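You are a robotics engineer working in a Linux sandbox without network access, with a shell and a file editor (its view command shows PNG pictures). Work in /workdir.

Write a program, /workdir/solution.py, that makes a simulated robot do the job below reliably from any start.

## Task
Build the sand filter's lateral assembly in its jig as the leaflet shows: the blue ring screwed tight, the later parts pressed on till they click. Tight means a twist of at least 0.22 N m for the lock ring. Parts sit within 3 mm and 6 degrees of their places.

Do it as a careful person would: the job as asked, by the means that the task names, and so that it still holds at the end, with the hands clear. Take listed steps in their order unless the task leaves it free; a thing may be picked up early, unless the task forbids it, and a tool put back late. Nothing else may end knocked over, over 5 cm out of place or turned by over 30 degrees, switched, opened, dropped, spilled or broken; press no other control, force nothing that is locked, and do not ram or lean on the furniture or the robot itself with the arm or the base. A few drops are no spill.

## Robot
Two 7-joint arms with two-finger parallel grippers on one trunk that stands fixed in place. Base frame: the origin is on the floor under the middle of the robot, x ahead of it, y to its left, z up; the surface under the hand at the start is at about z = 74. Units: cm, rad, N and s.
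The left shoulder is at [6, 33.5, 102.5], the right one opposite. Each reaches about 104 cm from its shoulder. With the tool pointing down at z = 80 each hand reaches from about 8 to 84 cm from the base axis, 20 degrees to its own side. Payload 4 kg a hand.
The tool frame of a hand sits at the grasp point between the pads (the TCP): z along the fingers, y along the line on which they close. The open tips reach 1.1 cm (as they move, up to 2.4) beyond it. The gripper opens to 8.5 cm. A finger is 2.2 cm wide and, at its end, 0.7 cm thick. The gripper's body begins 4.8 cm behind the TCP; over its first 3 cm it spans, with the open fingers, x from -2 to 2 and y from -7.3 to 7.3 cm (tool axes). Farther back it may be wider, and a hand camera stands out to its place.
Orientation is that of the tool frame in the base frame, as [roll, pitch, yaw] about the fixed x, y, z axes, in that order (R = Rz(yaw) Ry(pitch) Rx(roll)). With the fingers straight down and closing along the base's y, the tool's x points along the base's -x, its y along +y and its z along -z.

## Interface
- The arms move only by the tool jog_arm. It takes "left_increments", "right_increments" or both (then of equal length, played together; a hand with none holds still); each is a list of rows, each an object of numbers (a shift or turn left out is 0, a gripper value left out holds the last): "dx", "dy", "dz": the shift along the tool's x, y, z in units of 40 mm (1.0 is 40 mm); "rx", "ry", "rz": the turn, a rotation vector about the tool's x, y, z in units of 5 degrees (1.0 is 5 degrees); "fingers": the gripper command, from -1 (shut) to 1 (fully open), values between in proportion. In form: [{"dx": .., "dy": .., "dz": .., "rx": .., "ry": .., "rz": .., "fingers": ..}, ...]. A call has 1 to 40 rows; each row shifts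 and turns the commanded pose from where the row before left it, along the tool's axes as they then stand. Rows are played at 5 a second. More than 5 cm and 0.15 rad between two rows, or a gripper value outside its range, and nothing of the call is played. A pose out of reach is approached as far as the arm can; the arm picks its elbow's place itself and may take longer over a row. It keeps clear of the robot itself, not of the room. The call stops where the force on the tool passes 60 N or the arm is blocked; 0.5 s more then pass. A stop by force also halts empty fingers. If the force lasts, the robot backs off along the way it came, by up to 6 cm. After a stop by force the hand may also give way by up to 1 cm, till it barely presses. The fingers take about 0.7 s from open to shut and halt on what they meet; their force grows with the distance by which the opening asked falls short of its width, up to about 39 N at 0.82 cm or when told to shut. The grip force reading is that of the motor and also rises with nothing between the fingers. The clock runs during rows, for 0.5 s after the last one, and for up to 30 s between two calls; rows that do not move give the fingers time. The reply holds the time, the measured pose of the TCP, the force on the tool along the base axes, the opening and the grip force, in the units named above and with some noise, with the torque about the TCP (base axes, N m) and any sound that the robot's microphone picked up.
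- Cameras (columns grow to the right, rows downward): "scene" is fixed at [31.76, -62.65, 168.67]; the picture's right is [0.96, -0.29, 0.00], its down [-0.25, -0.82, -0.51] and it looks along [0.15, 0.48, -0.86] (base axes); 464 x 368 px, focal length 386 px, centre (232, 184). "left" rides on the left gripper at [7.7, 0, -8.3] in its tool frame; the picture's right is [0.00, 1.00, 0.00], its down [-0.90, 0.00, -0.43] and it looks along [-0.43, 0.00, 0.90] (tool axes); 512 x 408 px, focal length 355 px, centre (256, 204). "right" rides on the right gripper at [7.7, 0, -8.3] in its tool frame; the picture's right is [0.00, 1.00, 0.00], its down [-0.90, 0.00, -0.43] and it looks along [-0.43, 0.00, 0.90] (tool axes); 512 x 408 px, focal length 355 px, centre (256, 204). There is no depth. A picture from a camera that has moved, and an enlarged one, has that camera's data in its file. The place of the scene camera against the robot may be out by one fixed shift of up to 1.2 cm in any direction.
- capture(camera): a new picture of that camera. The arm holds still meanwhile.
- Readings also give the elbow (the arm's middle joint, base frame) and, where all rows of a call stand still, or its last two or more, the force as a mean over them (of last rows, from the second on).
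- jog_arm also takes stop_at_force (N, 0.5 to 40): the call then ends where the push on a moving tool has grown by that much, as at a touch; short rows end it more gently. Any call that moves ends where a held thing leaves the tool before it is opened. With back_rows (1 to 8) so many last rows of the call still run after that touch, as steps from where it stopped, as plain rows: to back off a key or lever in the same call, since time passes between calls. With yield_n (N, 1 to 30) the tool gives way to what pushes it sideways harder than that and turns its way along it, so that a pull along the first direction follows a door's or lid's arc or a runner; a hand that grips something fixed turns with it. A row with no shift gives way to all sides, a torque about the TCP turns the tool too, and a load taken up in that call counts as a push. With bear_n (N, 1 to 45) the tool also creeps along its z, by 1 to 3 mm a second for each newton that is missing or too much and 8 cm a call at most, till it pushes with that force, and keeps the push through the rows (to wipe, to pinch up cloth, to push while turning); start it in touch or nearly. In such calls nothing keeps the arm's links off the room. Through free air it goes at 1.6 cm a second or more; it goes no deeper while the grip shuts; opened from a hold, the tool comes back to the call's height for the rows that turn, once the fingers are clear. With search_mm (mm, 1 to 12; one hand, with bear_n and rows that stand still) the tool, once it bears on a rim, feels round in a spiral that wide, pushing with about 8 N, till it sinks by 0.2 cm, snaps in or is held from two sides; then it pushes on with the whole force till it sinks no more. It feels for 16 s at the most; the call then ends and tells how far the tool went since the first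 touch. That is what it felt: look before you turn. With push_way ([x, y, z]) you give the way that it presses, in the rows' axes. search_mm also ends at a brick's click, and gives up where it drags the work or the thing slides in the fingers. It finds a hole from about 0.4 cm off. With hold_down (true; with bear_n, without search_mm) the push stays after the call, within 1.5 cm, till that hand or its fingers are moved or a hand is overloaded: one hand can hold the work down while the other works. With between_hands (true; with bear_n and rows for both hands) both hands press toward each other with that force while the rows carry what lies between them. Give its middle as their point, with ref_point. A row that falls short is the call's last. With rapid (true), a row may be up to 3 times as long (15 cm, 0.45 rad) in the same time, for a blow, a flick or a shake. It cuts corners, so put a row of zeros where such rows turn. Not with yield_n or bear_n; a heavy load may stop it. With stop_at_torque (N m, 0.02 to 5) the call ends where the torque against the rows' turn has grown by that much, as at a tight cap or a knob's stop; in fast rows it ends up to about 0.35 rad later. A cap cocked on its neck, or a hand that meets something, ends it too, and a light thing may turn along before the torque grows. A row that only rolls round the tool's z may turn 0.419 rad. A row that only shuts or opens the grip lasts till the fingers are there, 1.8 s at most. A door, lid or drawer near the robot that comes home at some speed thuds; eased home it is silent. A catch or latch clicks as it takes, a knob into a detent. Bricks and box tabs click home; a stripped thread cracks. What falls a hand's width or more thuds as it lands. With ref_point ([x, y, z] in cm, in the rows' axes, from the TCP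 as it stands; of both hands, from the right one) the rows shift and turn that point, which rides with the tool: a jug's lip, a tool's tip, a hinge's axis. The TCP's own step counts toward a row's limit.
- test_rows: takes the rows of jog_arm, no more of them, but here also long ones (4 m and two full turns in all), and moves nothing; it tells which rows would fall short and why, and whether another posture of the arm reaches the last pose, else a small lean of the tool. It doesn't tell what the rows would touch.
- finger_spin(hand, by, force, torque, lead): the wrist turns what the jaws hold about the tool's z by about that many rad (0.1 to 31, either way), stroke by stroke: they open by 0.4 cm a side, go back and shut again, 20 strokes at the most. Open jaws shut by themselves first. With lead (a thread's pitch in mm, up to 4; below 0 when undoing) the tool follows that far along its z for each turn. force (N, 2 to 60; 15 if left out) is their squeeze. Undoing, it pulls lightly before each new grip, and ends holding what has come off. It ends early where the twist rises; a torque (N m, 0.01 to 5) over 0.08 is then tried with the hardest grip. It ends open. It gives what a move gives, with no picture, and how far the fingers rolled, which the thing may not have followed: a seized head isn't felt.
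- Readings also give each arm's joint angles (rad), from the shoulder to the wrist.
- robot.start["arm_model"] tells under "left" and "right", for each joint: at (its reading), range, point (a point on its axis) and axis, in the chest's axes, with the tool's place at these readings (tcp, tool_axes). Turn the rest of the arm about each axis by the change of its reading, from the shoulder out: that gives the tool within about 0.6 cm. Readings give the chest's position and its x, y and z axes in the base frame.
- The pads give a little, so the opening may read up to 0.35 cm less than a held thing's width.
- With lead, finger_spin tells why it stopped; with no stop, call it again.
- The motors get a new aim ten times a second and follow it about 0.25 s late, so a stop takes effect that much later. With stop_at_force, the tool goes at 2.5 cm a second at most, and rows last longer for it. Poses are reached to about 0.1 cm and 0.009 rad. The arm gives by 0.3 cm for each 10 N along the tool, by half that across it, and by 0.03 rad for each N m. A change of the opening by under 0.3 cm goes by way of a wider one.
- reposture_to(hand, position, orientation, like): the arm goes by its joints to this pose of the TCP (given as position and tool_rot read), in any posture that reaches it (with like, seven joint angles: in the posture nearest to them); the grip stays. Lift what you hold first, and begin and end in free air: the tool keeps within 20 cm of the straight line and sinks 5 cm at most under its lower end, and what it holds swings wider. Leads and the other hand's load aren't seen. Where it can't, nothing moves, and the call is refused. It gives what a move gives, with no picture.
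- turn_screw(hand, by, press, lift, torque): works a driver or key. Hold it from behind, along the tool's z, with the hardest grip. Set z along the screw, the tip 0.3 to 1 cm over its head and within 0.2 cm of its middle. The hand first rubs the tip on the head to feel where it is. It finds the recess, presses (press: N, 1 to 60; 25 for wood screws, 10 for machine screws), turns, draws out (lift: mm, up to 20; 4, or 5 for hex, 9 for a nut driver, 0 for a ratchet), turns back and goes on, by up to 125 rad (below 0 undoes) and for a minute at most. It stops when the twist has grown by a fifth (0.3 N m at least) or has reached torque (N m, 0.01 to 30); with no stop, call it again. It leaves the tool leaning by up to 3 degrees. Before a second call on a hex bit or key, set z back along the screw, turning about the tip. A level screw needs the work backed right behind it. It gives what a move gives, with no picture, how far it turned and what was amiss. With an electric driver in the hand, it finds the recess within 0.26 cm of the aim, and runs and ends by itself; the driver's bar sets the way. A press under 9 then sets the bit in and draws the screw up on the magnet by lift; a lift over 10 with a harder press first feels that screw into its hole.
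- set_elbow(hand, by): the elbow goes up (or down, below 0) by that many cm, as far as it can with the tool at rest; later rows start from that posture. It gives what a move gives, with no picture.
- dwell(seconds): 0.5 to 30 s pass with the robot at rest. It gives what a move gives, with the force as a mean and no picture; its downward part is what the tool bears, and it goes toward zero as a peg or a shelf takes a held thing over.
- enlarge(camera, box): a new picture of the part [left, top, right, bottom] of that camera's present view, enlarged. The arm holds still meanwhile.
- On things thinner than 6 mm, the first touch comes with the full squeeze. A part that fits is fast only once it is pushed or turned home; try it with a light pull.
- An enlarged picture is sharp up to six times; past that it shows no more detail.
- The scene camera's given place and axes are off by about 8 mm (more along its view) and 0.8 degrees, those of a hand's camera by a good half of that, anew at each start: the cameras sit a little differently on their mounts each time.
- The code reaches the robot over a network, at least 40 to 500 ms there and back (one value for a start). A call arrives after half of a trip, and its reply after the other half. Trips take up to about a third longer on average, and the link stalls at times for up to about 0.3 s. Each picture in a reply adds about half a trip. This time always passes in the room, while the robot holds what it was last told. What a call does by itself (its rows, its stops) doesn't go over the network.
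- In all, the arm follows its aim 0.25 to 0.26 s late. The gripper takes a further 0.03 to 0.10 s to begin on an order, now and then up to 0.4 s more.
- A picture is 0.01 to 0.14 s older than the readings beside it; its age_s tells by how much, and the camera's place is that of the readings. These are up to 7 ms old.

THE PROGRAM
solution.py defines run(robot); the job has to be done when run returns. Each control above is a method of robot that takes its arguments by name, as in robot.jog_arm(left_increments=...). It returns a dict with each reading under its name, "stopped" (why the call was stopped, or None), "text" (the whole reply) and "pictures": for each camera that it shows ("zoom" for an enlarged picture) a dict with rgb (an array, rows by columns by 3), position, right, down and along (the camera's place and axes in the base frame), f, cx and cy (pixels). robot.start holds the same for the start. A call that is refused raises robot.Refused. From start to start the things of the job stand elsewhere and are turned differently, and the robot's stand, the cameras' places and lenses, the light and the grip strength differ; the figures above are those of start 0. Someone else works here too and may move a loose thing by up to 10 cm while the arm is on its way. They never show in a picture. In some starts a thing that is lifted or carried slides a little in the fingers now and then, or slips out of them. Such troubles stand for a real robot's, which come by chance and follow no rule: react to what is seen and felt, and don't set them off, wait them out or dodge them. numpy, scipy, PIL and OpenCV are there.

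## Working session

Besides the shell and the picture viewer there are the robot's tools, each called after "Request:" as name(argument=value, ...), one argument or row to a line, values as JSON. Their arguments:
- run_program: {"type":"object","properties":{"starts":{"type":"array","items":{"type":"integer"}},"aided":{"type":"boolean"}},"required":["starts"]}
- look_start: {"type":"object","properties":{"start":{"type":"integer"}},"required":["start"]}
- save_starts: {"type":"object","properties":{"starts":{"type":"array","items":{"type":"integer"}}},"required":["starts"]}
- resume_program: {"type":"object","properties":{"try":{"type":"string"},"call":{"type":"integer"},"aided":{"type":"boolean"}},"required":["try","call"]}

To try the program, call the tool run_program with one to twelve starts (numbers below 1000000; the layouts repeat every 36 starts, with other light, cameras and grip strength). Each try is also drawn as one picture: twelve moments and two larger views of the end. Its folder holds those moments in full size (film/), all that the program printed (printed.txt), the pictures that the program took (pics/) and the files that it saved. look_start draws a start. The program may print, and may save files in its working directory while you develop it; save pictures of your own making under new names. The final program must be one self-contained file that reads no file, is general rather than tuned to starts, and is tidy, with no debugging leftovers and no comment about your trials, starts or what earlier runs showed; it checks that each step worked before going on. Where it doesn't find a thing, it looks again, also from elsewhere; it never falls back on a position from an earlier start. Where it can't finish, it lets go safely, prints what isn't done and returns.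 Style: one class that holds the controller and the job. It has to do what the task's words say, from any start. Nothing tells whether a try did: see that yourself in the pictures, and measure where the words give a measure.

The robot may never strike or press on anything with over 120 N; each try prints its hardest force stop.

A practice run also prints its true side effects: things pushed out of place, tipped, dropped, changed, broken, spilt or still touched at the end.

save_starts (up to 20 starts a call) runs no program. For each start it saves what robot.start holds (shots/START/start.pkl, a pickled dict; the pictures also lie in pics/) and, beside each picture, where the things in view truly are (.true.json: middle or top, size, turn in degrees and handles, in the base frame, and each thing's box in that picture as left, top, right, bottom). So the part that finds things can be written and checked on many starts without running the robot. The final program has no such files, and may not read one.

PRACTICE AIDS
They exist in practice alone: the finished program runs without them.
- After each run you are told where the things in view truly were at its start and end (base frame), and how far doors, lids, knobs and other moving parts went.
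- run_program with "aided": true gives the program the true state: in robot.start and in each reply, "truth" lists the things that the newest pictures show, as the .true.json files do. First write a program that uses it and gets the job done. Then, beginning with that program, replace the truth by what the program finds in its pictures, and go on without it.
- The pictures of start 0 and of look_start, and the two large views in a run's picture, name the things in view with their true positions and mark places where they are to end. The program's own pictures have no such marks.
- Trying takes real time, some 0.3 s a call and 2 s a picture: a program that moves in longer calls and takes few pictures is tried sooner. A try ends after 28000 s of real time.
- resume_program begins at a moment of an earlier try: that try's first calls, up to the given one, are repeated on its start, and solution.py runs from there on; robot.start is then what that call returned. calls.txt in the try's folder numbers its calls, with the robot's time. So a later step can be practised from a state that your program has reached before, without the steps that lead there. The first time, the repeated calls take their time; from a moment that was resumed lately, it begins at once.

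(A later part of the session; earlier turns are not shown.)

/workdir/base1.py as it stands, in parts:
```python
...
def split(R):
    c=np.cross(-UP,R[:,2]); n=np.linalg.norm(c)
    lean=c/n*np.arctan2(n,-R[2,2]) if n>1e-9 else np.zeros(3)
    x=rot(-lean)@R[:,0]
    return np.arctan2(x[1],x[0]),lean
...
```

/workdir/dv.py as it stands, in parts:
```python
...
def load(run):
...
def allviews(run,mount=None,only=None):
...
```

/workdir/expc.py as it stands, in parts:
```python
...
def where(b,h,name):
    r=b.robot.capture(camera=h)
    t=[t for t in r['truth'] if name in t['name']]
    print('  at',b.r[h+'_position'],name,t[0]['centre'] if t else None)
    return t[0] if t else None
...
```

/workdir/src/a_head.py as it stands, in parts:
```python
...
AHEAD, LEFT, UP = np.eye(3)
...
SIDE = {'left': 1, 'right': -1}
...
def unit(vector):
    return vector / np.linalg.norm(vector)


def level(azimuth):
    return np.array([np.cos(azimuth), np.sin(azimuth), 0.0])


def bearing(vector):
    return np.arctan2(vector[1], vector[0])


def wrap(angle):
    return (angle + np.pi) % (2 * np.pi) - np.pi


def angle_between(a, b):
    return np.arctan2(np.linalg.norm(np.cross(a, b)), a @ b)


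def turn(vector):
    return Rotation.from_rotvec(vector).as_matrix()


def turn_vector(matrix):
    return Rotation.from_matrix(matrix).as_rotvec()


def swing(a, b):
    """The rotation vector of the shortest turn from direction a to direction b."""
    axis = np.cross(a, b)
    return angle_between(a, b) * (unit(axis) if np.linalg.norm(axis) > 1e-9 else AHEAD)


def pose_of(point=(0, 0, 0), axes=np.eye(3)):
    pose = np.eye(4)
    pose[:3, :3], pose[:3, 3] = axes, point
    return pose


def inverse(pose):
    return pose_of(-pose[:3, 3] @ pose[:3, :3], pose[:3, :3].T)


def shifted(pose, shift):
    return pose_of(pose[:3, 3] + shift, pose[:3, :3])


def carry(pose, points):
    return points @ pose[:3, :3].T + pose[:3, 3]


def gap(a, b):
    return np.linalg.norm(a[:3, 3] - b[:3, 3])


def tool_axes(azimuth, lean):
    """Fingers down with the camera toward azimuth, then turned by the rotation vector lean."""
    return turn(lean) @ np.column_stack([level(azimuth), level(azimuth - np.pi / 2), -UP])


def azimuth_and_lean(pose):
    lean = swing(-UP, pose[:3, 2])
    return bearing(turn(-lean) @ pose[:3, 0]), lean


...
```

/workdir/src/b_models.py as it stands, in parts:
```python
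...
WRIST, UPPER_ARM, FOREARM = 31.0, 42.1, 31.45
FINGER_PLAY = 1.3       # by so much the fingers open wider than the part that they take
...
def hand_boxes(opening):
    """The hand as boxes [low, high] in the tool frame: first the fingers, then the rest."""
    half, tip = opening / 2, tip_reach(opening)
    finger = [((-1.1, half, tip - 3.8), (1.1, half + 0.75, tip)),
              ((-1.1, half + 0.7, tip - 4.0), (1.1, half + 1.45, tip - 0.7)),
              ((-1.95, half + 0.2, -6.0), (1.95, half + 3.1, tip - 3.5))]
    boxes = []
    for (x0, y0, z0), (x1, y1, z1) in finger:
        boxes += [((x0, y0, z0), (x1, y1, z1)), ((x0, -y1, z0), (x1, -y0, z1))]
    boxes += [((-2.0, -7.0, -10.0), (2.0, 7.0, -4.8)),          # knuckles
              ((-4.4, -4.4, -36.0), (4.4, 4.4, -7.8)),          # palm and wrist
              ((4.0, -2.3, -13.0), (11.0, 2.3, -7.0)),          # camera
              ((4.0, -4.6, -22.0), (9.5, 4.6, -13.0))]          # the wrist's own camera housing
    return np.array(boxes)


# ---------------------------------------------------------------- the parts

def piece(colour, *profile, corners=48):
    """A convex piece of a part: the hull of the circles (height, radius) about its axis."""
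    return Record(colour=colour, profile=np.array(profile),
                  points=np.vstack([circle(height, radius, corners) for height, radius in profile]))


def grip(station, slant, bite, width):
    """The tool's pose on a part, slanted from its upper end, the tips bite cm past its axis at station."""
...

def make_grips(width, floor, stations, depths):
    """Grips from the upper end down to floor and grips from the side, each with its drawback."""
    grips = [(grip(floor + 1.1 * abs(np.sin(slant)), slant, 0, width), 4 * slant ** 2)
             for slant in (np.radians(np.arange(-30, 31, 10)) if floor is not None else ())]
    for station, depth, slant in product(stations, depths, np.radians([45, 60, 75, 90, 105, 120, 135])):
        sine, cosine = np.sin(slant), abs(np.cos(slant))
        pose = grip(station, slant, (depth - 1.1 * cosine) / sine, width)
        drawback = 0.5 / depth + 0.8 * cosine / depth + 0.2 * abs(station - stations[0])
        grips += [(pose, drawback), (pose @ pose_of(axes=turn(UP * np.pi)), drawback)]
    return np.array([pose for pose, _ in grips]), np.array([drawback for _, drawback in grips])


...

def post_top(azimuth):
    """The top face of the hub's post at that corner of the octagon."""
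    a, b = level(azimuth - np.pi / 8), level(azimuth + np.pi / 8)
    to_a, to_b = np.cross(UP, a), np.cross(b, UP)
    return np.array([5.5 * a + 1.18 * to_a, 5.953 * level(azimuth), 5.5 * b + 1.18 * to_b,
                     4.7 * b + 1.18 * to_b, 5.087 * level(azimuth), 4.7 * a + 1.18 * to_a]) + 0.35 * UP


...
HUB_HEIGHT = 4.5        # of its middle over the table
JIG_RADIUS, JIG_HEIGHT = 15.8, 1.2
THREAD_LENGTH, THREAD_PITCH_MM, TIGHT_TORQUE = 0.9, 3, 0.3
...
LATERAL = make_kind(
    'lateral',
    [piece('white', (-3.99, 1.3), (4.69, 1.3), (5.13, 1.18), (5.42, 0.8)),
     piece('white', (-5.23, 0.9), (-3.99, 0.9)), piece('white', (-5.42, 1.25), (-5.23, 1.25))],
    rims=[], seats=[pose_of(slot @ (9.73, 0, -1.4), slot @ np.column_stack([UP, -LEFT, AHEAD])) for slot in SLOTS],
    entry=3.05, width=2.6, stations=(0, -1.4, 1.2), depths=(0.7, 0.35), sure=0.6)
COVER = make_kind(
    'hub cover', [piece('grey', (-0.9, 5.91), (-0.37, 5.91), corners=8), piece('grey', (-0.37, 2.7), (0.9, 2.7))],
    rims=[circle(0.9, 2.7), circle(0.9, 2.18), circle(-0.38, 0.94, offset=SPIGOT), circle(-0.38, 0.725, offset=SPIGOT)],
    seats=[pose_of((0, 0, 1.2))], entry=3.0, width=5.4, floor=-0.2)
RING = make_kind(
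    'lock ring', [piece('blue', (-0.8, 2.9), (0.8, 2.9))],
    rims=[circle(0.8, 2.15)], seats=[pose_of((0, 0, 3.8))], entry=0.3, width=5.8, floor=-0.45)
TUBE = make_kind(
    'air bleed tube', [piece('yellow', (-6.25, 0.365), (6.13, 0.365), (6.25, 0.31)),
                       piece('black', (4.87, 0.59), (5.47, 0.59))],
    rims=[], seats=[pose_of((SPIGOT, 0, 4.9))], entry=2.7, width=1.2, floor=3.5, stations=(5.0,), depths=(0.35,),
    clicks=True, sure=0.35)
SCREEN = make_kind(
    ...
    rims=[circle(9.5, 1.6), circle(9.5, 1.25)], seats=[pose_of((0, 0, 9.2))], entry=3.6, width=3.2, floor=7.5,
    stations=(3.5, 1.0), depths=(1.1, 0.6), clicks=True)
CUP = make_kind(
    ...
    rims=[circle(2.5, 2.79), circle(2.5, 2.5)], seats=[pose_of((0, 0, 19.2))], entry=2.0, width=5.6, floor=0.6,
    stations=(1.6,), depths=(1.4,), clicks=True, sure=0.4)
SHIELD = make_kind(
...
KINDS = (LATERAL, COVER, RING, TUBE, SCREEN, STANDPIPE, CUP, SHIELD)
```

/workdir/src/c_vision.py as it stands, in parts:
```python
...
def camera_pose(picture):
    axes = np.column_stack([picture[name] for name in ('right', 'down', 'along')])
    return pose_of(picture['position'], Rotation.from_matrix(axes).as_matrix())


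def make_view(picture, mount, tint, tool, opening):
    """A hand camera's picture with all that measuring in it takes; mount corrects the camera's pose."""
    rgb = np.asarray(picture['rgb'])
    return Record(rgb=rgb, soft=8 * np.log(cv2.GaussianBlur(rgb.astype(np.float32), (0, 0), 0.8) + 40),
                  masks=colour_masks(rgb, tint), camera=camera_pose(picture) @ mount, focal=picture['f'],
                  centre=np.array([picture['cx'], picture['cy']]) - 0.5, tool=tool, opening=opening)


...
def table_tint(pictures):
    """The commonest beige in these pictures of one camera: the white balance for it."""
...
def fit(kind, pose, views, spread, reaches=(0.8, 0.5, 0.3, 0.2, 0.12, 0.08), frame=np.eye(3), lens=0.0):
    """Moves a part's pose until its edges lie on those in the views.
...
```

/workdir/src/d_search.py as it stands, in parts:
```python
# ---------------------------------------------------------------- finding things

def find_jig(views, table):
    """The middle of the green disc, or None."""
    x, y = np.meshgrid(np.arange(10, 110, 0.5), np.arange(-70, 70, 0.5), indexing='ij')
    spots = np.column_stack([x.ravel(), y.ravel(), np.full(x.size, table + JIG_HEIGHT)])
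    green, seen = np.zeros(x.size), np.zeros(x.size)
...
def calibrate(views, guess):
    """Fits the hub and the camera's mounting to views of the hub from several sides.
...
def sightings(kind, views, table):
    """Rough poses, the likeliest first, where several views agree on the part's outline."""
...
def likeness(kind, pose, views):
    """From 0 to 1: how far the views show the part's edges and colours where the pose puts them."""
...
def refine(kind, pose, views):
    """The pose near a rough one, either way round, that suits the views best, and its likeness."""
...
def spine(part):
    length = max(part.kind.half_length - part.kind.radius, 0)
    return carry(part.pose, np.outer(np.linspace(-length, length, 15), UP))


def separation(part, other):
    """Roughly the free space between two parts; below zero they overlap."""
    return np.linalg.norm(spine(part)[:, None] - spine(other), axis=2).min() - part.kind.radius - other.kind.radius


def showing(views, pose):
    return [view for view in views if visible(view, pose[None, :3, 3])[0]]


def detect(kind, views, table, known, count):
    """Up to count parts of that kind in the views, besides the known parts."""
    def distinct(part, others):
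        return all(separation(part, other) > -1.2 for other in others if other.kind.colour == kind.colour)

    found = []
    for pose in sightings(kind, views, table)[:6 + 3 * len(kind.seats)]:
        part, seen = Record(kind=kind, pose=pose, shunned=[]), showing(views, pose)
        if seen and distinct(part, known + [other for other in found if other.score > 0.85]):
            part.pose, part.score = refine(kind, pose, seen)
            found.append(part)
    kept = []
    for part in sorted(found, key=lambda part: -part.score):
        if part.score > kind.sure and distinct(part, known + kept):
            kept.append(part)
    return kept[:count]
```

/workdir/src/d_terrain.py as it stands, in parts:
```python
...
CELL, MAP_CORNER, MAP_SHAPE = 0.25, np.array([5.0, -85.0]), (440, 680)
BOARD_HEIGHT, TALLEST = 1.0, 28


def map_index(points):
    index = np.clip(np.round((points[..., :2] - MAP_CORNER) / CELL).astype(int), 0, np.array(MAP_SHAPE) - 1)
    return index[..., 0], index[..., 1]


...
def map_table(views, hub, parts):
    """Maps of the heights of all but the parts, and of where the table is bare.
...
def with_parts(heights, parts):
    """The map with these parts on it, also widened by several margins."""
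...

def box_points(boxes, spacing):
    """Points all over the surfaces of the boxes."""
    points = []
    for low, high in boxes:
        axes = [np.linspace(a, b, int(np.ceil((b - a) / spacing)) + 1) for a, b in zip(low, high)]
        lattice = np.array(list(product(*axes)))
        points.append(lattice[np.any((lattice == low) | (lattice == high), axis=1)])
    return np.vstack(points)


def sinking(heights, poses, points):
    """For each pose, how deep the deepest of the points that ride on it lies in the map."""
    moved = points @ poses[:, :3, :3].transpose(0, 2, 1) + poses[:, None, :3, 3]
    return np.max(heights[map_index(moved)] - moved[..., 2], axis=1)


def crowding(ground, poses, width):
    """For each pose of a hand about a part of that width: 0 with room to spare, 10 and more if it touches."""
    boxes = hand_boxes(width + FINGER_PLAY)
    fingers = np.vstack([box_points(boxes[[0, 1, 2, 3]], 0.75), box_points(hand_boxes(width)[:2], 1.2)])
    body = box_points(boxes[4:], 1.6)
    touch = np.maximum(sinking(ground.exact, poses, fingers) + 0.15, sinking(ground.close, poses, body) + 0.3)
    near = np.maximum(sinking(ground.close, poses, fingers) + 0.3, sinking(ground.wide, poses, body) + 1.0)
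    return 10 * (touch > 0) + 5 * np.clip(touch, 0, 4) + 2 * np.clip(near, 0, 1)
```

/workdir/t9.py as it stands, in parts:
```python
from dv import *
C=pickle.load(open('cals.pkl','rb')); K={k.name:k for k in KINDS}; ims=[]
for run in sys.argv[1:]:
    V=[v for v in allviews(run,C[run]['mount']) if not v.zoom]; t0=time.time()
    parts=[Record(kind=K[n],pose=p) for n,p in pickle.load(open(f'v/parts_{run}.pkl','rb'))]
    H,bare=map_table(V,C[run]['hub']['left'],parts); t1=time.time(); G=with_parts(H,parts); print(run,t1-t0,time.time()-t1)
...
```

View /workdir/v/a.png

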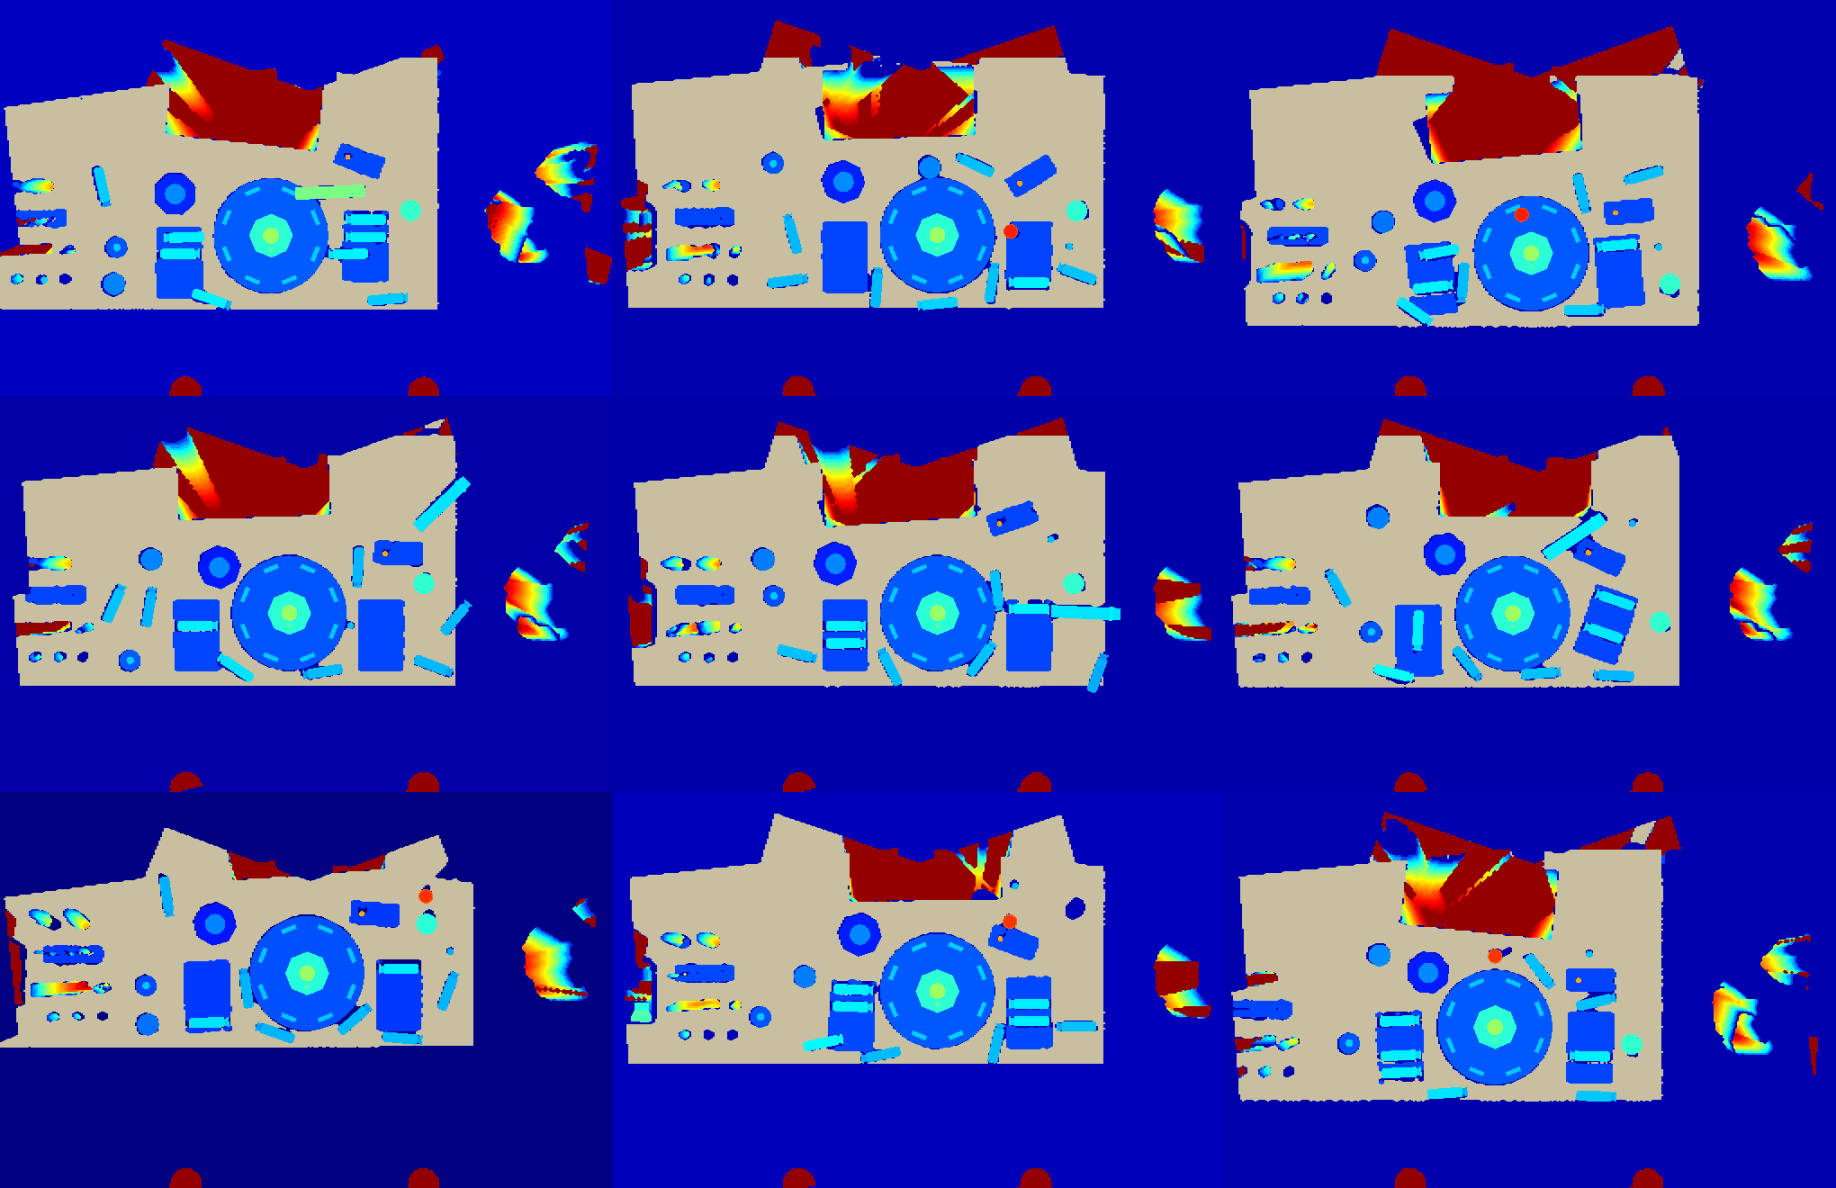

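```bash
cd /workdir && python3 - <<'E'
s=open('src/d_terrain.py').read()
a=s.index("def box_points")
s=s[:a]+'''def sinking(heights, poses, points):
    """For each pose, how deep each of the points that ride on it lies in the map."""
    moved = points @ poses[:, :3, :3].transpose(0, 2, 1) + poses[:, None, :3, 3]
    return heights[map_index(moved)] - moved[..., 2]


def crowding(ground, poses, width):
    """For each pose of a hand about a part of that width: 0 with room to spare, over TOUCHING if it has none."""
    boxes = hand_boxes(width + FINGER_PLAY)
    fingers = np.vstack([box_points(boxes[:4], 0.75), box_points(hand_boxes(width)[:2], 1.2)])
    body = box_points(boxes[4:], 1.6)
    touch = np.hstack([sinking(ground.exact, poses, fingers) + 0.15, sinking(ground.close, poses, body) + 0.3])
    touch = np.clip(touch, 0, 1).sum(axis=1)
    near_fingers = np.clip(sinking(ground.close, poses, fingers).max(axis=1) + 0.3, 0, 1)
    near_body = np.clip(sinking(ground.wide, poses, body).max(axis=1) + 1, 0, 2)
    return TOUCHING * (touch > 0) + 3 * np.sqrt(touch) + 1.5 * near_fingers + 2 * near_body


'''
s=s.replace("BOARD_HEIGHT, TALLEST = 1.0, 28","BOARD_HEIGHT, TALLEST = 1.0, 28\nTOUCHING = 10           # the cost of a pose in which the hand touches something")
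open('src/d_terrain.py','w').write(s)

s=open('src/b_models.py').read()
s=s.replace('''    return np.array(boxes)
''','''    return np.array(boxes)


def box_points(boxes, spacing):
    """Points all over the surfaces of the boxes."""
    points = []
    for low, high in boxes:
        axes = [np.linspace(a, b, int(np.ceil((b - a) / spacing)) + 1) for a, b in zip(low, high)]
        lattice = np.array(list(product(*axes)))
        points.append(lattice[np.any((lattice == low) | (lattice == high), axis=1)])
    return np.vstack(points)
''')
a=s.index("def make_grips"); b=s.index("def post_top")
s=s[:a]+'''def make_grips(points, width, floor, stations, depths):
    """Grips from the upper end down to floor and grips from the side, and what speaks against each."""
    grips = [(grip(floor + 1.1 * abs(np.sin(slant)), slant, 0, width), 4 * slant ** 2)
             for slant in (np.radians(np.arange(-30, 31, 10)) if floor is not None else ())]
    for station, depth, slant in product(stations, depths, np.radians([45, 60, 75, 90, 105, 120, 135])):
        sine, cosine = np.sin(slant), abs(np.cos(slant))
        pose = grip(station, slant, (depth - 1.1 * cosine) / sine, width)
        drawback = 0.5 / depth + 0.8 * cosine / depth + 0.2 * abs(station - stations[0])
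        grips += [(pose, drawback), (pose @ pose_of(axes=turn(UP * np.pi)), drawback)]
    palm = box_points(hand_boxes(width)[4:], 0.8)

    def leaves_room(pose):
        spots = carry(pose, palm)
        return not np.any((np.hypot(*spots[:, :2].T) < width / 2 + 0.4) & (abs(spots[:, 2]) < points[:, 2].max() + 0.4))

    return [np.array(column) for column in zip(*(entry for entry in grips if leaves_room(entry[0])))]


def make_kind(name, pieces, rims, seats, entry, width, floor=None, stations=(), depths=(), clicks=False):
    """A kind of part.

    rims are edges on its upper side within its outline, seats its poses on the hub, entry the
    height over a seat at which it first meets the assembly, width its width between the fingers.
    """
    points = np.vstack([body.points for body in pieces])
    grips, drawbacks = make_grips(points, width, floor, stations, depths)
    return Record(name=name, pieces=pieces, rims=rims, seats=seats, entry=entry, width=width, clicks=clicks,
                  grips=grips, drawbacks=drawbacks, colour=pieces[0].colour, points=points,
                  half_length=points[:, 2].max(), radius=points[:, 0].max())


'''+s[b:]
s=s.replace(", sure=0.6)",")").replace(", sure=0.35)",")").replace(", sure=0.4)",")").replace("stations=(3.5, 1.0)","stations=(3.5, 1.0, -1.5)")
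open('src/b_models.py','w').write(s)

s=open('src/d_search.py').read()
a=s.index("def detect")
s=s[:a]+'''def distinct(part, others):
    return all(separation(part, other) > -1.2 for other in others if other.kind.colour == part.kind.colour)


def detect(kind, views, hub, known):
    """What might be parts of that kind about the hub, besides the known parts; the likeliest first."""
    found = []
    rough = [pose for pose in sightings(kind, views, hub[2, 3] - HUB_HEIGHT) if gap(pose, hub) < WORK_RADIUS]
    for pose in rough[:6 + 3 * len(kind.seats)]:
        part, seen = Record(kind=kind, pose=pose, shunned=[]), showing(views, pose)
        if seen and distinct(part, known + [other for other in found if other.score > CERTAIN]):
            part.pose, part.score = refine(kind, pose, seen)
            found.append(part)
    return sorted((part for part in found if part.score > FAINT), key=lambda part: -part.score)


'''
s=s.replace("# ---------------------------------------------------------------- finding things\n","# ---------------------------------------------------------------- finding things\n\nFAINT, LIKELY, CERTAIN = 0.27, 0.5, 0.85        # grades of likeness\nWORK_RADIUS = 65                                # the parts lie within this of the hub\n\n")
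open('src/d_search.py','w').write(s)

s=open('src/a_head.py').read()
s=s.replace('''    return vector / np.linalg.norm(vector)
''','''    return vector / np.linalg.norm(vector, axis=-1, keepdims=True)


def dot(a, b):
    return np.sum(a * b, axis=-1)
''').replace("np.arctan2(np.linalg.norm(np.cross(a, b)), a @ b)","np.arctan2(np.linalg.norm(np.cross(a, b), axis=-1), dot(a, b))")
s=s.replace('''def carry(pose''','''def backed(pose, distance):
    return shifted(pose, -distance * pose[:3, 2])


def spun(angle):
    return pose_of(axes=turn(UP * angle))


def carry(pose''')
open('src/a_head.py','w').write(s)
import re
for f in ('src/b_models.py','src/d_search.py'):
    s=open(f).read()
    s=re.sub(r"pose_of\(axes=turn\(UP \* ([^()]*)\)\)",r"spun(\1)",s)
    open(f,'w').write(s)
E
cat > src/e_control.py <<'E'
# ---------------------------------------------------------------- the robot at work

SPINS = np.array([spun(angle) for angle in np.arange(48) * np.pi / 24])
STANDOFF = 4.5          # from a grip to where the hand stands to look at the part
PATIENCE = 8            # setbacks that one step of the leaflet may meet


class Assembler:
    """Moves the arms, keeps what is known about the table and builds the assembly."""

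    def __init__(self, robot):
        self.robot, self.reply = robot, robot.start
        self.shoulder, self.aim, self.lens, self.mount, self.tint, self.optics = {}, {}, {}, {}, {}, {}
        for hand in SIDE:
            picture = robot.start['pictures'][hand]
            self.shoulder[hand] = np.add(robot.start['chest position'], robot.start['arm_model'][hand]['point'][1])
            self.aim[hand] = self.tool(hand)
            self.lens[hand] = inverse(self.tool(hand)) @ camera_pose(picture)
            self.optics[hand] = picture
            self.mount[hand] = np.eye(4)
            self.tint[hand] = table_tint([picture['rgb']])
        self.hub, self.hub_seen_by = None, {}
        self.table = 74.0
        self.heights, self.bare = np.full(MAP_SHAPE, self.table + TALLEST, np.float32), None
        self.loose, self.seated, self.held = [], [], None
        self.parked, self.surveys = set(), 0

    # ------------------------------------------------------------ the arms

    def tool(self, hand):
        axes = Rotation.from_euler('xyz', self.reply[hand + '_tool_rot']).as_matrix()
        return pose_of(self.reply[hand + '_position'], axes)

    def width(self, hand):
        return self.reply[hand + '_gripper_width']

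    def posture(self, hand, poses):
        """With the elbow up: the wrist's distance from the shoulder, the forearm's twist, the bend and the roll."""
        camera, side, fingers, point = np.moveaxis(poses[..., :3, :], -1, 0)
        reach = point - WRIST * fingers - self.shoulder[hand]
        distance = np.linalg.norm(reach, axis=-1)
        across = unit(np.cross(UP, reach))
        cosine = np.clip((distance ** 2 + FOREARM ** 2 - UPPER_ARM ** 2) / (2 * distance * FOREARM), -1, 1)[..., None]
        forearm = unit(cosine * reach - np.sqrt(1 - cosine ** 2) * np.cross(reach, across))
        hinge = np.cross(forearm, fingers)
        twist = angle_between(hinge, across)
        sense = np.where(twist < 2.2, 1, -1)
        outward = np.cross(fingers, hinge)
        return (distance, twist, sense * angle_between(forearm, fingers),
                np.arctan2(sense * dot(outward, side), sense * dot(outward, camera)))

    def strain(self, hand, poses):
        """Nothing in an easy posture, about 1 at the edge of the arm's range and steeply more past it."""
        distance, twist, bend, roll = self.posture(hand, poses)
        excess = np.array([(distance - 66) / 6, (32 - distance) / 6, (twist - 0.9) / 0.9, (bend - 1.55) / 0.35,
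                           (0.65 - bend) / 0.4, (abs(roll) - 2.1) / 0.6])
        return np.sum(np.maximum(excess, 0) ** 2 + 60 * np.maximum(excess - 1, 0), axis=0)

    def within_reach(self, hand, pose):
        """The pose, shifted on the level as far as the arm's range demands."""
        reach = pose[:3, 3] - WRIST * pose[:3, 2] - self.shoulder[hand]
        flat = np.hypot(*reach[:2])
        allowed = np.sqrt(np.maximum(np.array([26.0, 72.5]) ** 2 - reach[2] ** 2, 18 ** 2))
        return shifted(pose, (np.clip(flat, *allowed) - flat) * level(bearing(reach)))

    def route(self, hand, start, goal, step=4.0):
        """Poses along a straight line, turning the way round that the wrist's range allows."""
        (azimuth, lean), (last_azimuth, last_lean) = azimuth_and_lean(start), azimuth_and_lean(goal)
        shift, sweep = goal[:3, 3] - start[:3, 3], wrap(last_azimuth - azimuth)

        def between(share):
            return pose_of(start[:3, 3] + share * shift,
                           tool_axes(azimuth + share * sweep, lean + share * (last_lean - lean)))

        if abs(sweep) + np.linalg.norm(last_lean - lean) + np.hypot(*shift[:2]) / 30 > 0.4:
            rolls = np.unwrap(self.posture(hand, np.array([between(share) for share in np.linspace(0, 1, 16)]))[3])
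            roll = -SIDE[hand] * self.reply[hand + '_joint angles'][6]
            roll += wrap(rolls[0] - roll) + rolls[-1] - rolls[0]
            sweep -= 2 * np.pi * round(roll / (2 * np.pi))
        turning = abs(sweep) + np.linalg.norm(last_lean - lean)
        count = int(np.ceil(max(np.linalg.norm(shift) / step, turning / 0.14, 1)))
        return [between(share) for share in np.arange(1, count + 1) / count]

    def play(self, hand, poses, opening=None, **options):
        """Leads the tool through the poses; tells whether it went all the way."""
        for first in range(0, len(poses), 40):
            rows, last = [], self.aim[hand]
            for pose in poses[first:first + 40]:
                step, last = inverse(last) @ pose, pose
                values = np.concatenate([step[:3, 3] / 4, np.degrees(turn_vector(step[:3, :3])) / 5])
                rows.append(dict(zip(('dx', 'dy', 'dz', 'rx', 'ry', 'rz'), values.round(6).tolist())))
            if opening is not None:
                rows[0]['fingers'] = float(min(opening / 4.25 - 1, 1))
            self.reply = self.robot.jog_arm(**{hand + '_increments': rows}, **options)
            error = inverse(last) @ self.tool(hand)
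            twist = turn_vector(error[:3, :3])
            astray = self.reply['stopped'] or np.linalg.norm(error[:3, 3]) > 0.35 or np.linalg.norm(twist) > 0.02
            share = 1.0 if astray or 'bear_n' in options else 0.3
            self.aim[hand] = last @ pose_of(share * error[:3, 3], turn(share * twist))
            if self.reply['stopped']:
                return False
        return True

    def glide(self, hand, goal, step=4.0, **options):
        return self.play(hand, self.route(hand, self.aim[hand], goal, step) + [goal], **options)

    def set_fingers(self, hand, opening):
        self.play(hand, [self.aim[hand]] * 2, opening)

    def travel(self, hand, goal, opening=None):
        """Up, across at the lowest height that clears everything, and down to the goal."""
        start = self.aim[hand]
        points = box_points(hand_boxes(max(self.width(hand), opening or 0)), 2.0)
        if self.held:
            points = np.vstack([points, carry(self.held.hold, self.held.kind.points[::4]),
                                carry(self.held.hold, spine(Record(kind=self.held.kind, pose=np.eye(4))))])
        over = [shifted(pose, UP * (max(start[2, 3], goal[2, 3]) - pose[2, 3])) for pose in (start, goal)]
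        ground = with_parts(self.heights, self.loose + self.seated)
        lift = sinking(np.maximum(ground.wide, self.table + 3), np.array(self.route(hand, *over, 2.0)), points).max()
        over = [shifted(pose, UP * max(lift + 2, 0)) for pose in over]
        way = self.route(hand, start, over[0], 3.0) + self.route(hand, *over, 3.5) + self.route(hand, over[1], goal, 3.0)
        way = [self.within_reach(hand, pose) for pose in way] + [goal] * 2
        return self.play(hand, way, opening) and gap(self.tool(hand), goal) < 1

    def park(self, hand):
        if hand not in self.parked:
            point = self.shoulder[hand] + np.array([32, 22 * SIDE[hand], 12])
            self.travel(hand, pose_of(point, tool_axes(SIDE[hand] * 0.6, np.zeros(3))))
            self.parked.add(hand)

    def use(self, hand):
        """Gives the hand the whole table to itself."""
        self.park('left' if hand == 'right' else 'right')
        self.parked.discard(hand)

    # ------------------------------------------------------------ looking

    def look(self, hand, point=None, radius=None):
        """A view through the hand's camera; with a point, enlarged to what lies within radius of it."""
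        if point is None:
            picture = self.robot.capture(camera=hand)['pictures'][hand]
        else:
            optics = self.optics[hand]
            seen = carry(inverse(self.tool(hand) @ self.lens[hand] @ self.mount[hand]), point)
            half = np.array([optics['cx'], optics['cy']])
            span = half * np.clip(radius / seen[2] * optics['f'] / half[1], 0.2, 1)
            middle = np.clip(half + optics['f'] * seen[:2] / seen[2], span, 2 * half - span)
            box = np.round(np.concatenate([middle - span, middle + span])).astype(int).tolist()
            picture = self.robot.enlarge(camera=hand, box=box)['pictures']['zoom']
        return make_view(picture, self.mount[hand], self.tint[hand], self.tool(hand), self.width(hand))

    def look_at(self, hand, kind, pose):
        return self.look(hand, pose[:3, 3], max(kind.half_length, kind.radius) + 3)

    def vantage(self, hand, point, distance, roll=0.0, lean=0.0, sway=0.0, aside=0.0):
        """An easy pose from which the camera sees the point, aside cm off the middle of its picture."""
        heading = bearing(point - self.shoulder[hand])
        target = carry(self.lens[hand], np.array([aside, -0.1 * distance, distance]))
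        poses = []
        for outward in np.arange(-0.3, 0.8, 0.1):
            axes = tool_axes(heading + roll, outward * level(heading - np.pi / 2) + sway * level(heading))
            pose = pose_of(point - axes @ target, axes)
            poses.append((self.strain(hand, pose) + 2 * (outward - lean) ** 2, pose))
        return self.within_reach(hand, min(poses, key=lambda entry: entry[0])[1])

    def nearer_hand(self, point):
        """Readies the hand that is the better placed to look at the point."""
        hand = min(SIDE, key=lambda hand: abs(np.hypot(*(point - self.shoulder[hand])[:2]) - 52)
                   + 12 * (hand in self.parked))
        self.use(hand)
        return hand

    def look_around(self, point, radius=None):
        """Views of a point from two sides, enlarged if a radius is given."""
        hand, views = self.nearer_hand(point), []
        for sway in (-0.3, 0.3):
            self.travel(hand, self.vantage(hand, point, 46, 0, 0.4, sway), 8.5)
            views.append(self.look(hand, point, radius) if radius else self.look(hand))
        return views

    def survey(self):
        """Views of the whole table, each time from somewhat different places."""
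        sway, views = (0, 0.2, -0.2)[self.surveys % 3], []
        self.surveys += 1
        for hand in SIDE:
            self.use(hand)
            for x, y, lean in ((45, 43, 0.15), (46, 13, 0.15), (71, 11, 0.45), (70, 40, 0.45)):
                self.travel(hand, self.vantage(hand, np.array([x, SIDE[hand] * y, self.table]), 54, 0, lean, sway), 8.5)
                views.append(self.look(hand))
                views[-1].hand = hand
        return views

    def calibrate_hand(self, hand, jig, extra):
        """Finds the hub and the true mounting of the hand's camera; tells whether the views agree on them."""
        guess, views = pose_of(jig + UP * (HUB_HEIGHT - JIG_HEIGHT)), []
        self.use(hand)
        for distance, roll, lean, sway, aside in ((37, 0, 0.7, 0, 0), (48, -0.9, 0.1, 0, -10), (38, -1.9, 0.2, 0.4, 0),
                                                  (34, 0, 0, 0, 0), (38, 1.9, 0.2, -0.4, 0), (48, 0.9, 0.1, 0, 10)):
            self.travel(hand, self.vantage(hand, guess[:3, 3], distance + 4 * extra, roll, lean, sway + 0.1 * extra, aside))
            views.append(self.look(hand, guess[:3, 3], 9.5))
        hub, mount, share = calibrate(views, guess)
        if share > LIKELY:
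            self.hub_seen_by[hand], self.mount[hand] = hub, mount
        return share > LIKELY

    def inspect(self, part):
        """Measures a part anew in enlarged views from two sides; tells whether it is what it seemed."""
        kind = part.kind
        views = self.look_around(part.pose[:3, 3], max(kind.half_length, kind.radius) + 3)
        part.pose, score = refine(kind, part.pose, views)
        return score > LIKELY

    def take_stock(self, views):
        """Brings the list of loose parts up to date with the views."""
        def still_there(part):
            seen = showing(views, part.pose)
            return len(seen) < 2 or refine(part.kind, part.pose, seen)[1] > 0.6 * part.score

        self.loose = [part for part in self.loose if still_there(part)]
        for kind in reversed(KINDS):
            for part in detect(kind, views, self.hub, self.loose + self.seated) if self.missing(kind) else ():
                if self.missing(kind) and distinct(part, self.loose + self.seated):
                    if part.score > CERTAIN or self.inspect(part):
                        self.loose.append(part)

    def missing(self, kind):
        return len(kind.seats) > sum(part.kind is kind for part in self.loose + self.seated)

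    def map_all(self, views):
        self.take_stock(views)
        self.heights, self.bare = map_table(views, self.hub, self.loose + self.seated)

    def find_again(self, part):
        """Looks about the place where a part was last seen, and then everywhere."""
        self.loose = [other for other in self.loose if other is not part]
        count = sum(other.kind is part.kind for other in self.loose)
        self.take_stock(self.look_around(np.append(part.pose[:2, 3], self.table + 3)))
        if sum(other.kind is part.kind for other in self.loose) <= count:
            self.map_all(self.survey())

    def get_bearings(self):
        """Finds the jig, calibrates both cameras on the hub and maps the table."""
        for _ in range(3):
            views = self.survey()
            jig = find_jig(views, self.table)
            if jig is not None:
                break
        else:
            return False
        for hand in reversed(SIDE):
            if not any(self.calibrate_hand(hand, jig, extra) for extra in range(3)):
                return False
        for view in views:
            view.camera = view.camera @ self.mount[view.hand]
        self.hub = self.hub_seen_by['left']
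        self.table = self.hub[2, 3] - HUB_HEIGHT
        self.map_all(views)
        return True

E
cat > src/f_job.py <<'E'
    # ------------------------------------------------------------ planning

    def effort(self, hand, poses, ground, width):
        """The cost of having the hand at each of the poses, about a part of that width."""
        tilt = angle_between(poses[..., :3, 2], -UP)
        cost = self.strain(hand, poses) + 1.2 * tilt ** 2 + 12 * poses[..., 2, 1] ** 2
        fair = (cost < 25) & (tilt < 1.65) & (abs(poses[..., 2, 1]) < 0.45)
        cost[~fair] += 200
        if fair.any():
            cost[fair] += crowding(ground, poses[fair], width)
        return cost

    def takings(self, hand, part, ground):
        """The tool's poses for each grip and each spin about the part's axis, and their costs."""
        poses = part.pose @ (np.eye(4) if part.kind is COVER else level_spin(part.pose)) @ SPINS @ part.kind.grips[:, None]
        cost = self.effort(hand, poses, ground, part.kind.width) + part.kind.drawbacks[:, None]
        for pose in part.shunned:
            cost += 6 * np.exp(-np.sum((poses - part.pose @ pose) ** 2, axis=(-2, -1)))
        return poses, cost

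    def ground_without(self, *parts):
        return with_parts(self.heights, [part for part in self.loose + self.seated
                                         if all(part is not other for other in parts)])

    def plan(self, part, targets, without=None, hands=SIDE):
        """The cheapest move that brings a part to one of the targets, which are poses on the hub."""
        kind, ground, moves = part.kind, self.ground_without(part, without), []
        others = [other for other in self.loose if other is not part and other is not without]
        for hand in hands:
            takes, take_cost = self.takings(hand, part, ground)
            for target in targets:
                there = Record(kind=kind, pose=self.hub_seen_by[hand] @ target)
                puts = there.pose @ SPINS @ kind.grips[:, None]
                rolling = abs(self.posture(hand, takes)[3][:, :, None] - self.posture(hand, puts)[3][:, None])
                cost = take_cost[:, :, None] + self.effort(hand, puts, ground, kind.width)[:, None] + 0.15 * rolling
                cost += 0.01 * gap(part.pose, there.pose) + 30 * any(separation(there, other) < 0.3 for other in others)
                if kind is COVER:
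                    cost += 500 * (1 - np.eye(len(SPINS)))
                which, take, put = np.unravel_index(cost.argmin(), cost.shape)
                moves.append(Record(part=part, hand=hand, target=target, cost=cost.min(), put=puts[which, put],
                                    grip=inverse(part.pose) @ takes[which, take]))
        return min(moves, key=lambda move: move.cost)

    def easiest(self, parts):
        """The part that is best taken first: one with room about it, above all one that lies on the jig."""
        def cost(part):
            ground = self.ground_without(part)
            return min(self.takings(hand, part, ground)[1].min() for hand in SIDE) - 3 * (gap(part.pose, self.hub) < 19)

        return min(parts, key=cost) if len(parts) > 1 else parts[0]

    def open_seats(self, kind):
        return [seat for seat in kind.seats if all(part.seat is not seat for part in self.seated)]

    def parking(self, part):
        """A few poses on bare table, apart from everything, in which the part can be set down."""
        kind = part.kind
        free = self.bare & (self.ground_without(part).exact < self.table + 0.3)
        room = cv2.distanceTransform(free.astype(np.uint8), cv2.DIST_L2, 5) * CELL
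        spots = np.moveaxis(np.indices(MAP_SHAPE), 0, -1) * CELL + MAP_CORNER
        from_hub, from_part = (np.linalg.norm(spots - pose[:2, 3], axis=-1) for pose in (self.hub, part.pose))
        merit = np.minimum(room, 9) - 0.06 * from_part - 9 * (from_hub < 25) - 9 * (from_hub > WORK_RADIUS - 12)
        merit -= 9 * (from_part < 8) + 0.3 * np.maximum(spots[..., 0] - 72, 0)
        poses = []
        for _ in range(3):
            spot = spots[np.unravel_index(merit.argmax(), MAP_SHAPE)]
            merit[np.linalg.norm(spots - spot, axis=-1) < 4] = -np.inf
            if kind in (LATERAL, TUBE):
                lying = np.column_stack([UP, -LEFT, AHEAD])
                poses += [pose_of((*spot, self.table + kind.radius), turn(UP * k * np.pi / 2) @ lying) for k in range(4)]
            else:
                poses.append(pose_of((*spot, self.table + kind.half_length)))
        return [inverse(self.hub) @ pose for pose in poses]

    # ------------------------------------------------------------ handling

    def observe(self, hand, part):
        """Fits a part anew from where the hand stands; gives how far it has moved, or None if it is gone."""
        before, view = part.pose, self.look_at(hand, part.kind, part.pose)
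        tilt = 0.15 if abs(before[2, 2]) < 0.7 else 0.04
        spread = np.array([0.6, 0.6, 0.3, tilt, tilt, 0.15])
        pose = fit(part.kind, before, [view], spread)
        if likeness(part.kind, pose, [view]) < FAINT + 0.1:
            return None
        part.pose = pose
        return np.linalg.norm(carry(pose, part.kind.points) - carry(before, part.kind.points), axis=1).max()

    def take(self, move):
        """Grips a part once it lies still between the fingers, and lifts it."""
        hand, part, kind = move.hand, move.part, move.part.kind
        self.use(hand)
        if not self.travel(hand, backed(part.pose @ move.grip, STANDOFF), kind.width + FINGER_PLAY):
            part.shunned.append(move.grip)
            return False
        for _ in range(4):
            motion = self.observe(hand, part)
            if motion is None:
                self.find_again(part)
            if motion is None or motion > 1.5:
                return False
            if motion < 0.15:
                break
            self.glide(hand, backed(part.pose @ move.grip, STANDOFF))
        goal = part.pose @ move.grip
        self.glide(hand, goal, 0.4, stop_at_force=4)
        if gap(self.tool(hand), goal) < 0.3:
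            motion = self.observe(hand, part)
            if motion is not None and motion < 0.6:
                hold = inverse(self.tool(hand)) @ part.pose
                self.set_fingers(hand, 0)
                if abs(self.width(hand) + 0.1 - kind.width) < 0.4:
                    return self.lift(hand, part, hold)
                self.set_fingers(hand, kind.width + FINGER_PLAY)
        part.shunned.append(move.grip)
        self.glide(hand, backed(self.aim[hand], STANDOFF), 1.0)
        return False

    def lift(self, hand, part, hold):
        part.hold = pose_of(hold[:3, 3] * (1, 0, 1), hold[:3, :3])
        self.loose = [other for other in self.loose if other is not part]
        self.held = part
        self.glide(hand, shifted(self.aim[hand], UP * 3), 0.5)
        return True

    def still_held(self, hand):
        """Tells whether the part is in the fingers; if not, looks for where it has fallen."""
        part = self.held
        if self.width(hand) > 0.45 * part.kind.width:
            return True
        part.pose, self.held = self.tool(hand) @ part.hold, None
        self.find_again(part)
        return False

    def measure_hold(self, hand):
        """Fits the held part in the hand's picture; gives how far it has slid since the last fit."""
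        part, tool = self.held, self.tool(hand)
        kind, before = part.kind, part.hold
        view = self.look_at(hand, kind, tool @ before)
        spread = np.array([0.5, 0.1, 0.5, 0.02, 0.15, 0.05 if kind is COVER else 0.02])
        best = 0
        for slide, swivel in product((0, 1), (0, -0.2, 0.2, -0.45, 0.45)):
            start = tool @ pose_of(UP * slide, turn(LEFT * swivel)) @ before
            pose = fit(kind, start, [view], spread, frame=tool[:3, :3])
            score = likeness(kind, pose, [view])
            if score > max(best + 0.05, FAINT):
                best, part.hold = score, inverse(tool) @ pose
            if best > 0.7:
                break
        return np.linalg.norm(carry(part.hold, kind.points) - carry(before, kind.points), axis=1).max()

    def lined_up(self, move):
        """The tool's pose, near the planned one, that puts the held part on its target."""
        target, hold = self.hub_seen_by[move.hand] @ move.target, self.held.hold
        if self.held.kind is not COVER:
            axes = (move.put @ hold)[:3, :3]
            target = pose_of(target[:3, 3], turn(swing(axes[:, 2], target[:3, 2])) @ axes)
        return target @ inverse(hold)

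    def lower(self, hand, goal, fitting):
        """Lowers the held part until it bears; a part that is to fit is felt in and pressed home."""
        kind = self.held.kind
        self.glide(hand, shifted(goal, -UP * 0.3), 0.25, stop_at_force=3)
        clicked = 'snap' in self.reply['text']
        if fitting and not clicked and (kind.clicks or self.tool(hand)[2, 3] > goal[2, 3] + 0.25):
            self.play(hand, [self.aim[hand]] * 2, bear_n=20 if kind.clicks else 10, search_mm=4,
                      push_way=(-goal[2, :3]).tolist())
            clicked = 'snap' in self.reply['text']
        return clicked or not (fitting and kind.clicks) and self.tool(hand)[2, 3] < goal[2, 3] + 0.35

    def put(self, move):
        """Carries the held part to its target and lets go; tells whether it stays there."""
        hand, part, kind = move.hand, self.held, self.held.kind
        fitting = any(move.target is seat for seat in kind.seats)
        rise = UP * (2.5 + kind.entry * fitting)
        if not self.still_held(hand):
            return False
        self.travel(hand, shifted(self.lined_up(move), rise))
        for _ in range(3):
            for _ in range(4):
                if not self.still_held(hand):
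                    return False
                slide = self.measure_hold(hand)
                self.glide(hand, shifted(self.lined_up(move), rise), 1.0)
                if slide < 0.12:
                    break
            if self.lower(hand, self.lined_up(move), fitting) or not fitting:
                return self.let_go(hand, move.target, fitting)
            self.glide(hand, shifted(self.aim[hand], rise), 0.5)
        if self.still_held(hand):
            self.put_away(hand)
        return False

    def put_away(self, hand):
        """Sets the held part down on bare table."""
        part = self.held
        part.pose = self.tool(hand) @ part.hold
        ground, moves = self.ground_without(), []
        for target in self.parking(part):
            puts = self.hub_seen_by[hand] @ target @ SPINS[:1 if part.kind is COVER else None] @ inverse(part.hold)
            cost = self.effort(hand, puts, ground, part.kind.width)
            moves.append(Record(hand=hand, target=target, put=puts[cost.argmin()], cost=cost.min()))
        self.put(min(moves, key=lambda move: move.cost))

    def let_go(self, hand, target, fitting):
        """Opens the fingers, draws back and looks whether the part is at its target."""
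        part, self.held = self.held, None
        part.pose, part.shunned = self.tool(hand) @ part.hold, []
        self.set_fingers(hand, part.kind.width + FINGER_PLAY)
        self.glide(hand, backed(self.aim[hand], STANDOFF), 0.8)
        self.loose.append(part)
        there = self.observe(hand, part) is not None
        if fitting and not (there and self.sits(part, target)):
            there = self.inspect(part)
        if not there:
            self.find_again(part)
        elif fitting and self.sits(part, target):
            part.seat = target
            self.seated.append(self.loose.pop())
            return True
        return there and not fitting

    def sits(self, part, seat):
        pose = self.hub @ seat
        return gap(part.pose, pose) < 0.35 and angle_between(part.pose[:3, 2], pose[:3, 2]) < 0.08

    def tighten(self, ring):
        """Screws the ring down until the twist is reached; tells whether it then sits at the thread's end."""
        ground = self.ground_without(ring)
        upright = RING.grips[RING.drawbacks.argmin()]
        poses = {hand: self.hub_seen_by[hand] @ ring.seat @ SPINS @ upright for hand in SIDE}
        costs = {hand: self.effort(hand, poses[hand], ground, RING.width) + abs(self.posture(hand, poses[hand])[3])
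                 + 0.5 * (hand in self.parked) for hand in SIDE}
        hand = min(SIDE, key=lambda hand: costs[hand].min())
        top, end = poses[hand][costs[hand].argmin()], shifted(ring.seat, -UP * THREAD_LENGTH)
        self.use(hand)
        for _ in range(4):
            left = np.clip(ring.pose[2, 3] - (self.hub @ end)[2, 3], 0, THREAD_LENGTH)
            goal = shifted(top, UP * (left - THREAD_LENGTH))
            self.travel(hand, backed(goal, STANDOFF), RING.width + FINGER_PLAY)
            self.glide(hand, goal, 0.4, stop_at_force=4)
            self.reply = self.robot.finger_spin(hand=hand, by=float(20 * np.pi * left / THREAD_PITCH_MM + 3), force=20,
                                                torque=TIGHT_TORQUE, lead=THREAD_PITCH_MM)
            self.aim[hand] = self.tool(hand)
            tight = 'rose to the torque' in self.reply['text']
            ring.pose = shifted(ring.pose, UP * (self.aim[hand][2, 3] - goal[2, 3]))
            self.glide(hand, backed(self.aim[hand], STANDOFF), 0.8, opening=RING.width + FINGER_PLAY)
            if self.inspect(ring) and tight and self.sits(ring, end):
                return True
            self.use(hand)
        return False

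    # ------------------------------------------------------------ the job

    def advance(self, kind):
        """Seats one part of that kind or clears the way for it; tells whether that went as planned."""
        parts = [part for part in self.loose if part.kind is kind]
        if not parts:
            self.map_all(self.survey())
            return False
        part, seats = self.easiest(parts), self.open_seats(kind)
        move = self.plan(part, seats)
        if move.cost > TOUCHING / 2:
            moves = [move, self.plan(part, self.parking(part))]
            moves[1].cost += TOUCHING
            for other in self.loose:
                if other is not part and min(gap(other.pose, part.pose), gap(other.pose, self.hub)) < 22:
                    moves.append(self.plan(other, self.parking(other)))
                    moves[-1].cost += self.plan(part, seats, without=other).cost + 2
            move = min(moves, key=lambda move: move.cost)
        return self.take(move) and self.put(move)

    def build(self):
        """Does the leaflet's steps in their order; gives the kinds of parts that are not in place."""
        if not self.get_bearings():
            return KINDS
        for number, kind in enumerate(KINDS):
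            rounds = len(kind.seats) * 2 + PATIENCE
            while self.open_seats(kind) and rounds:
                self.advance(kind)
                rounds -= 1
            if self.open_seats(kind) or kind is RING and not self.tighten(self.seated[-1]):
                return KINDS[number:]
        return ()

    def run(self):
        undone = self.build()
        for hand in SIDE:
            self.park(hand)
        print('Not done: ' + ', '.join(kind.name for kind in undone) if undone else 'The assembly is complete.')


def run(robot):
    Assembler(robot).run()
E
python3 - <<'E'
s=open('/workdir/src/a_head.py').read()
s=s.replace('''def carry(pose''','''def level_spin(pose):
    """The spin about a pose's z that brings its x as far up as it goes."""
    return spun(np.arctan2(pose[2, 1], pose[2, 0]) if abs(pose[2, 2]) < 0.9 else 0)


def carry(pose''')
open('/workdir/src/a_head.py','w').write(s)
E
cat > t10.py <<'E'
from dv import *
C=pickle.load(open('cals.pkl','rb')); K={k.name:k for k in KINDS}
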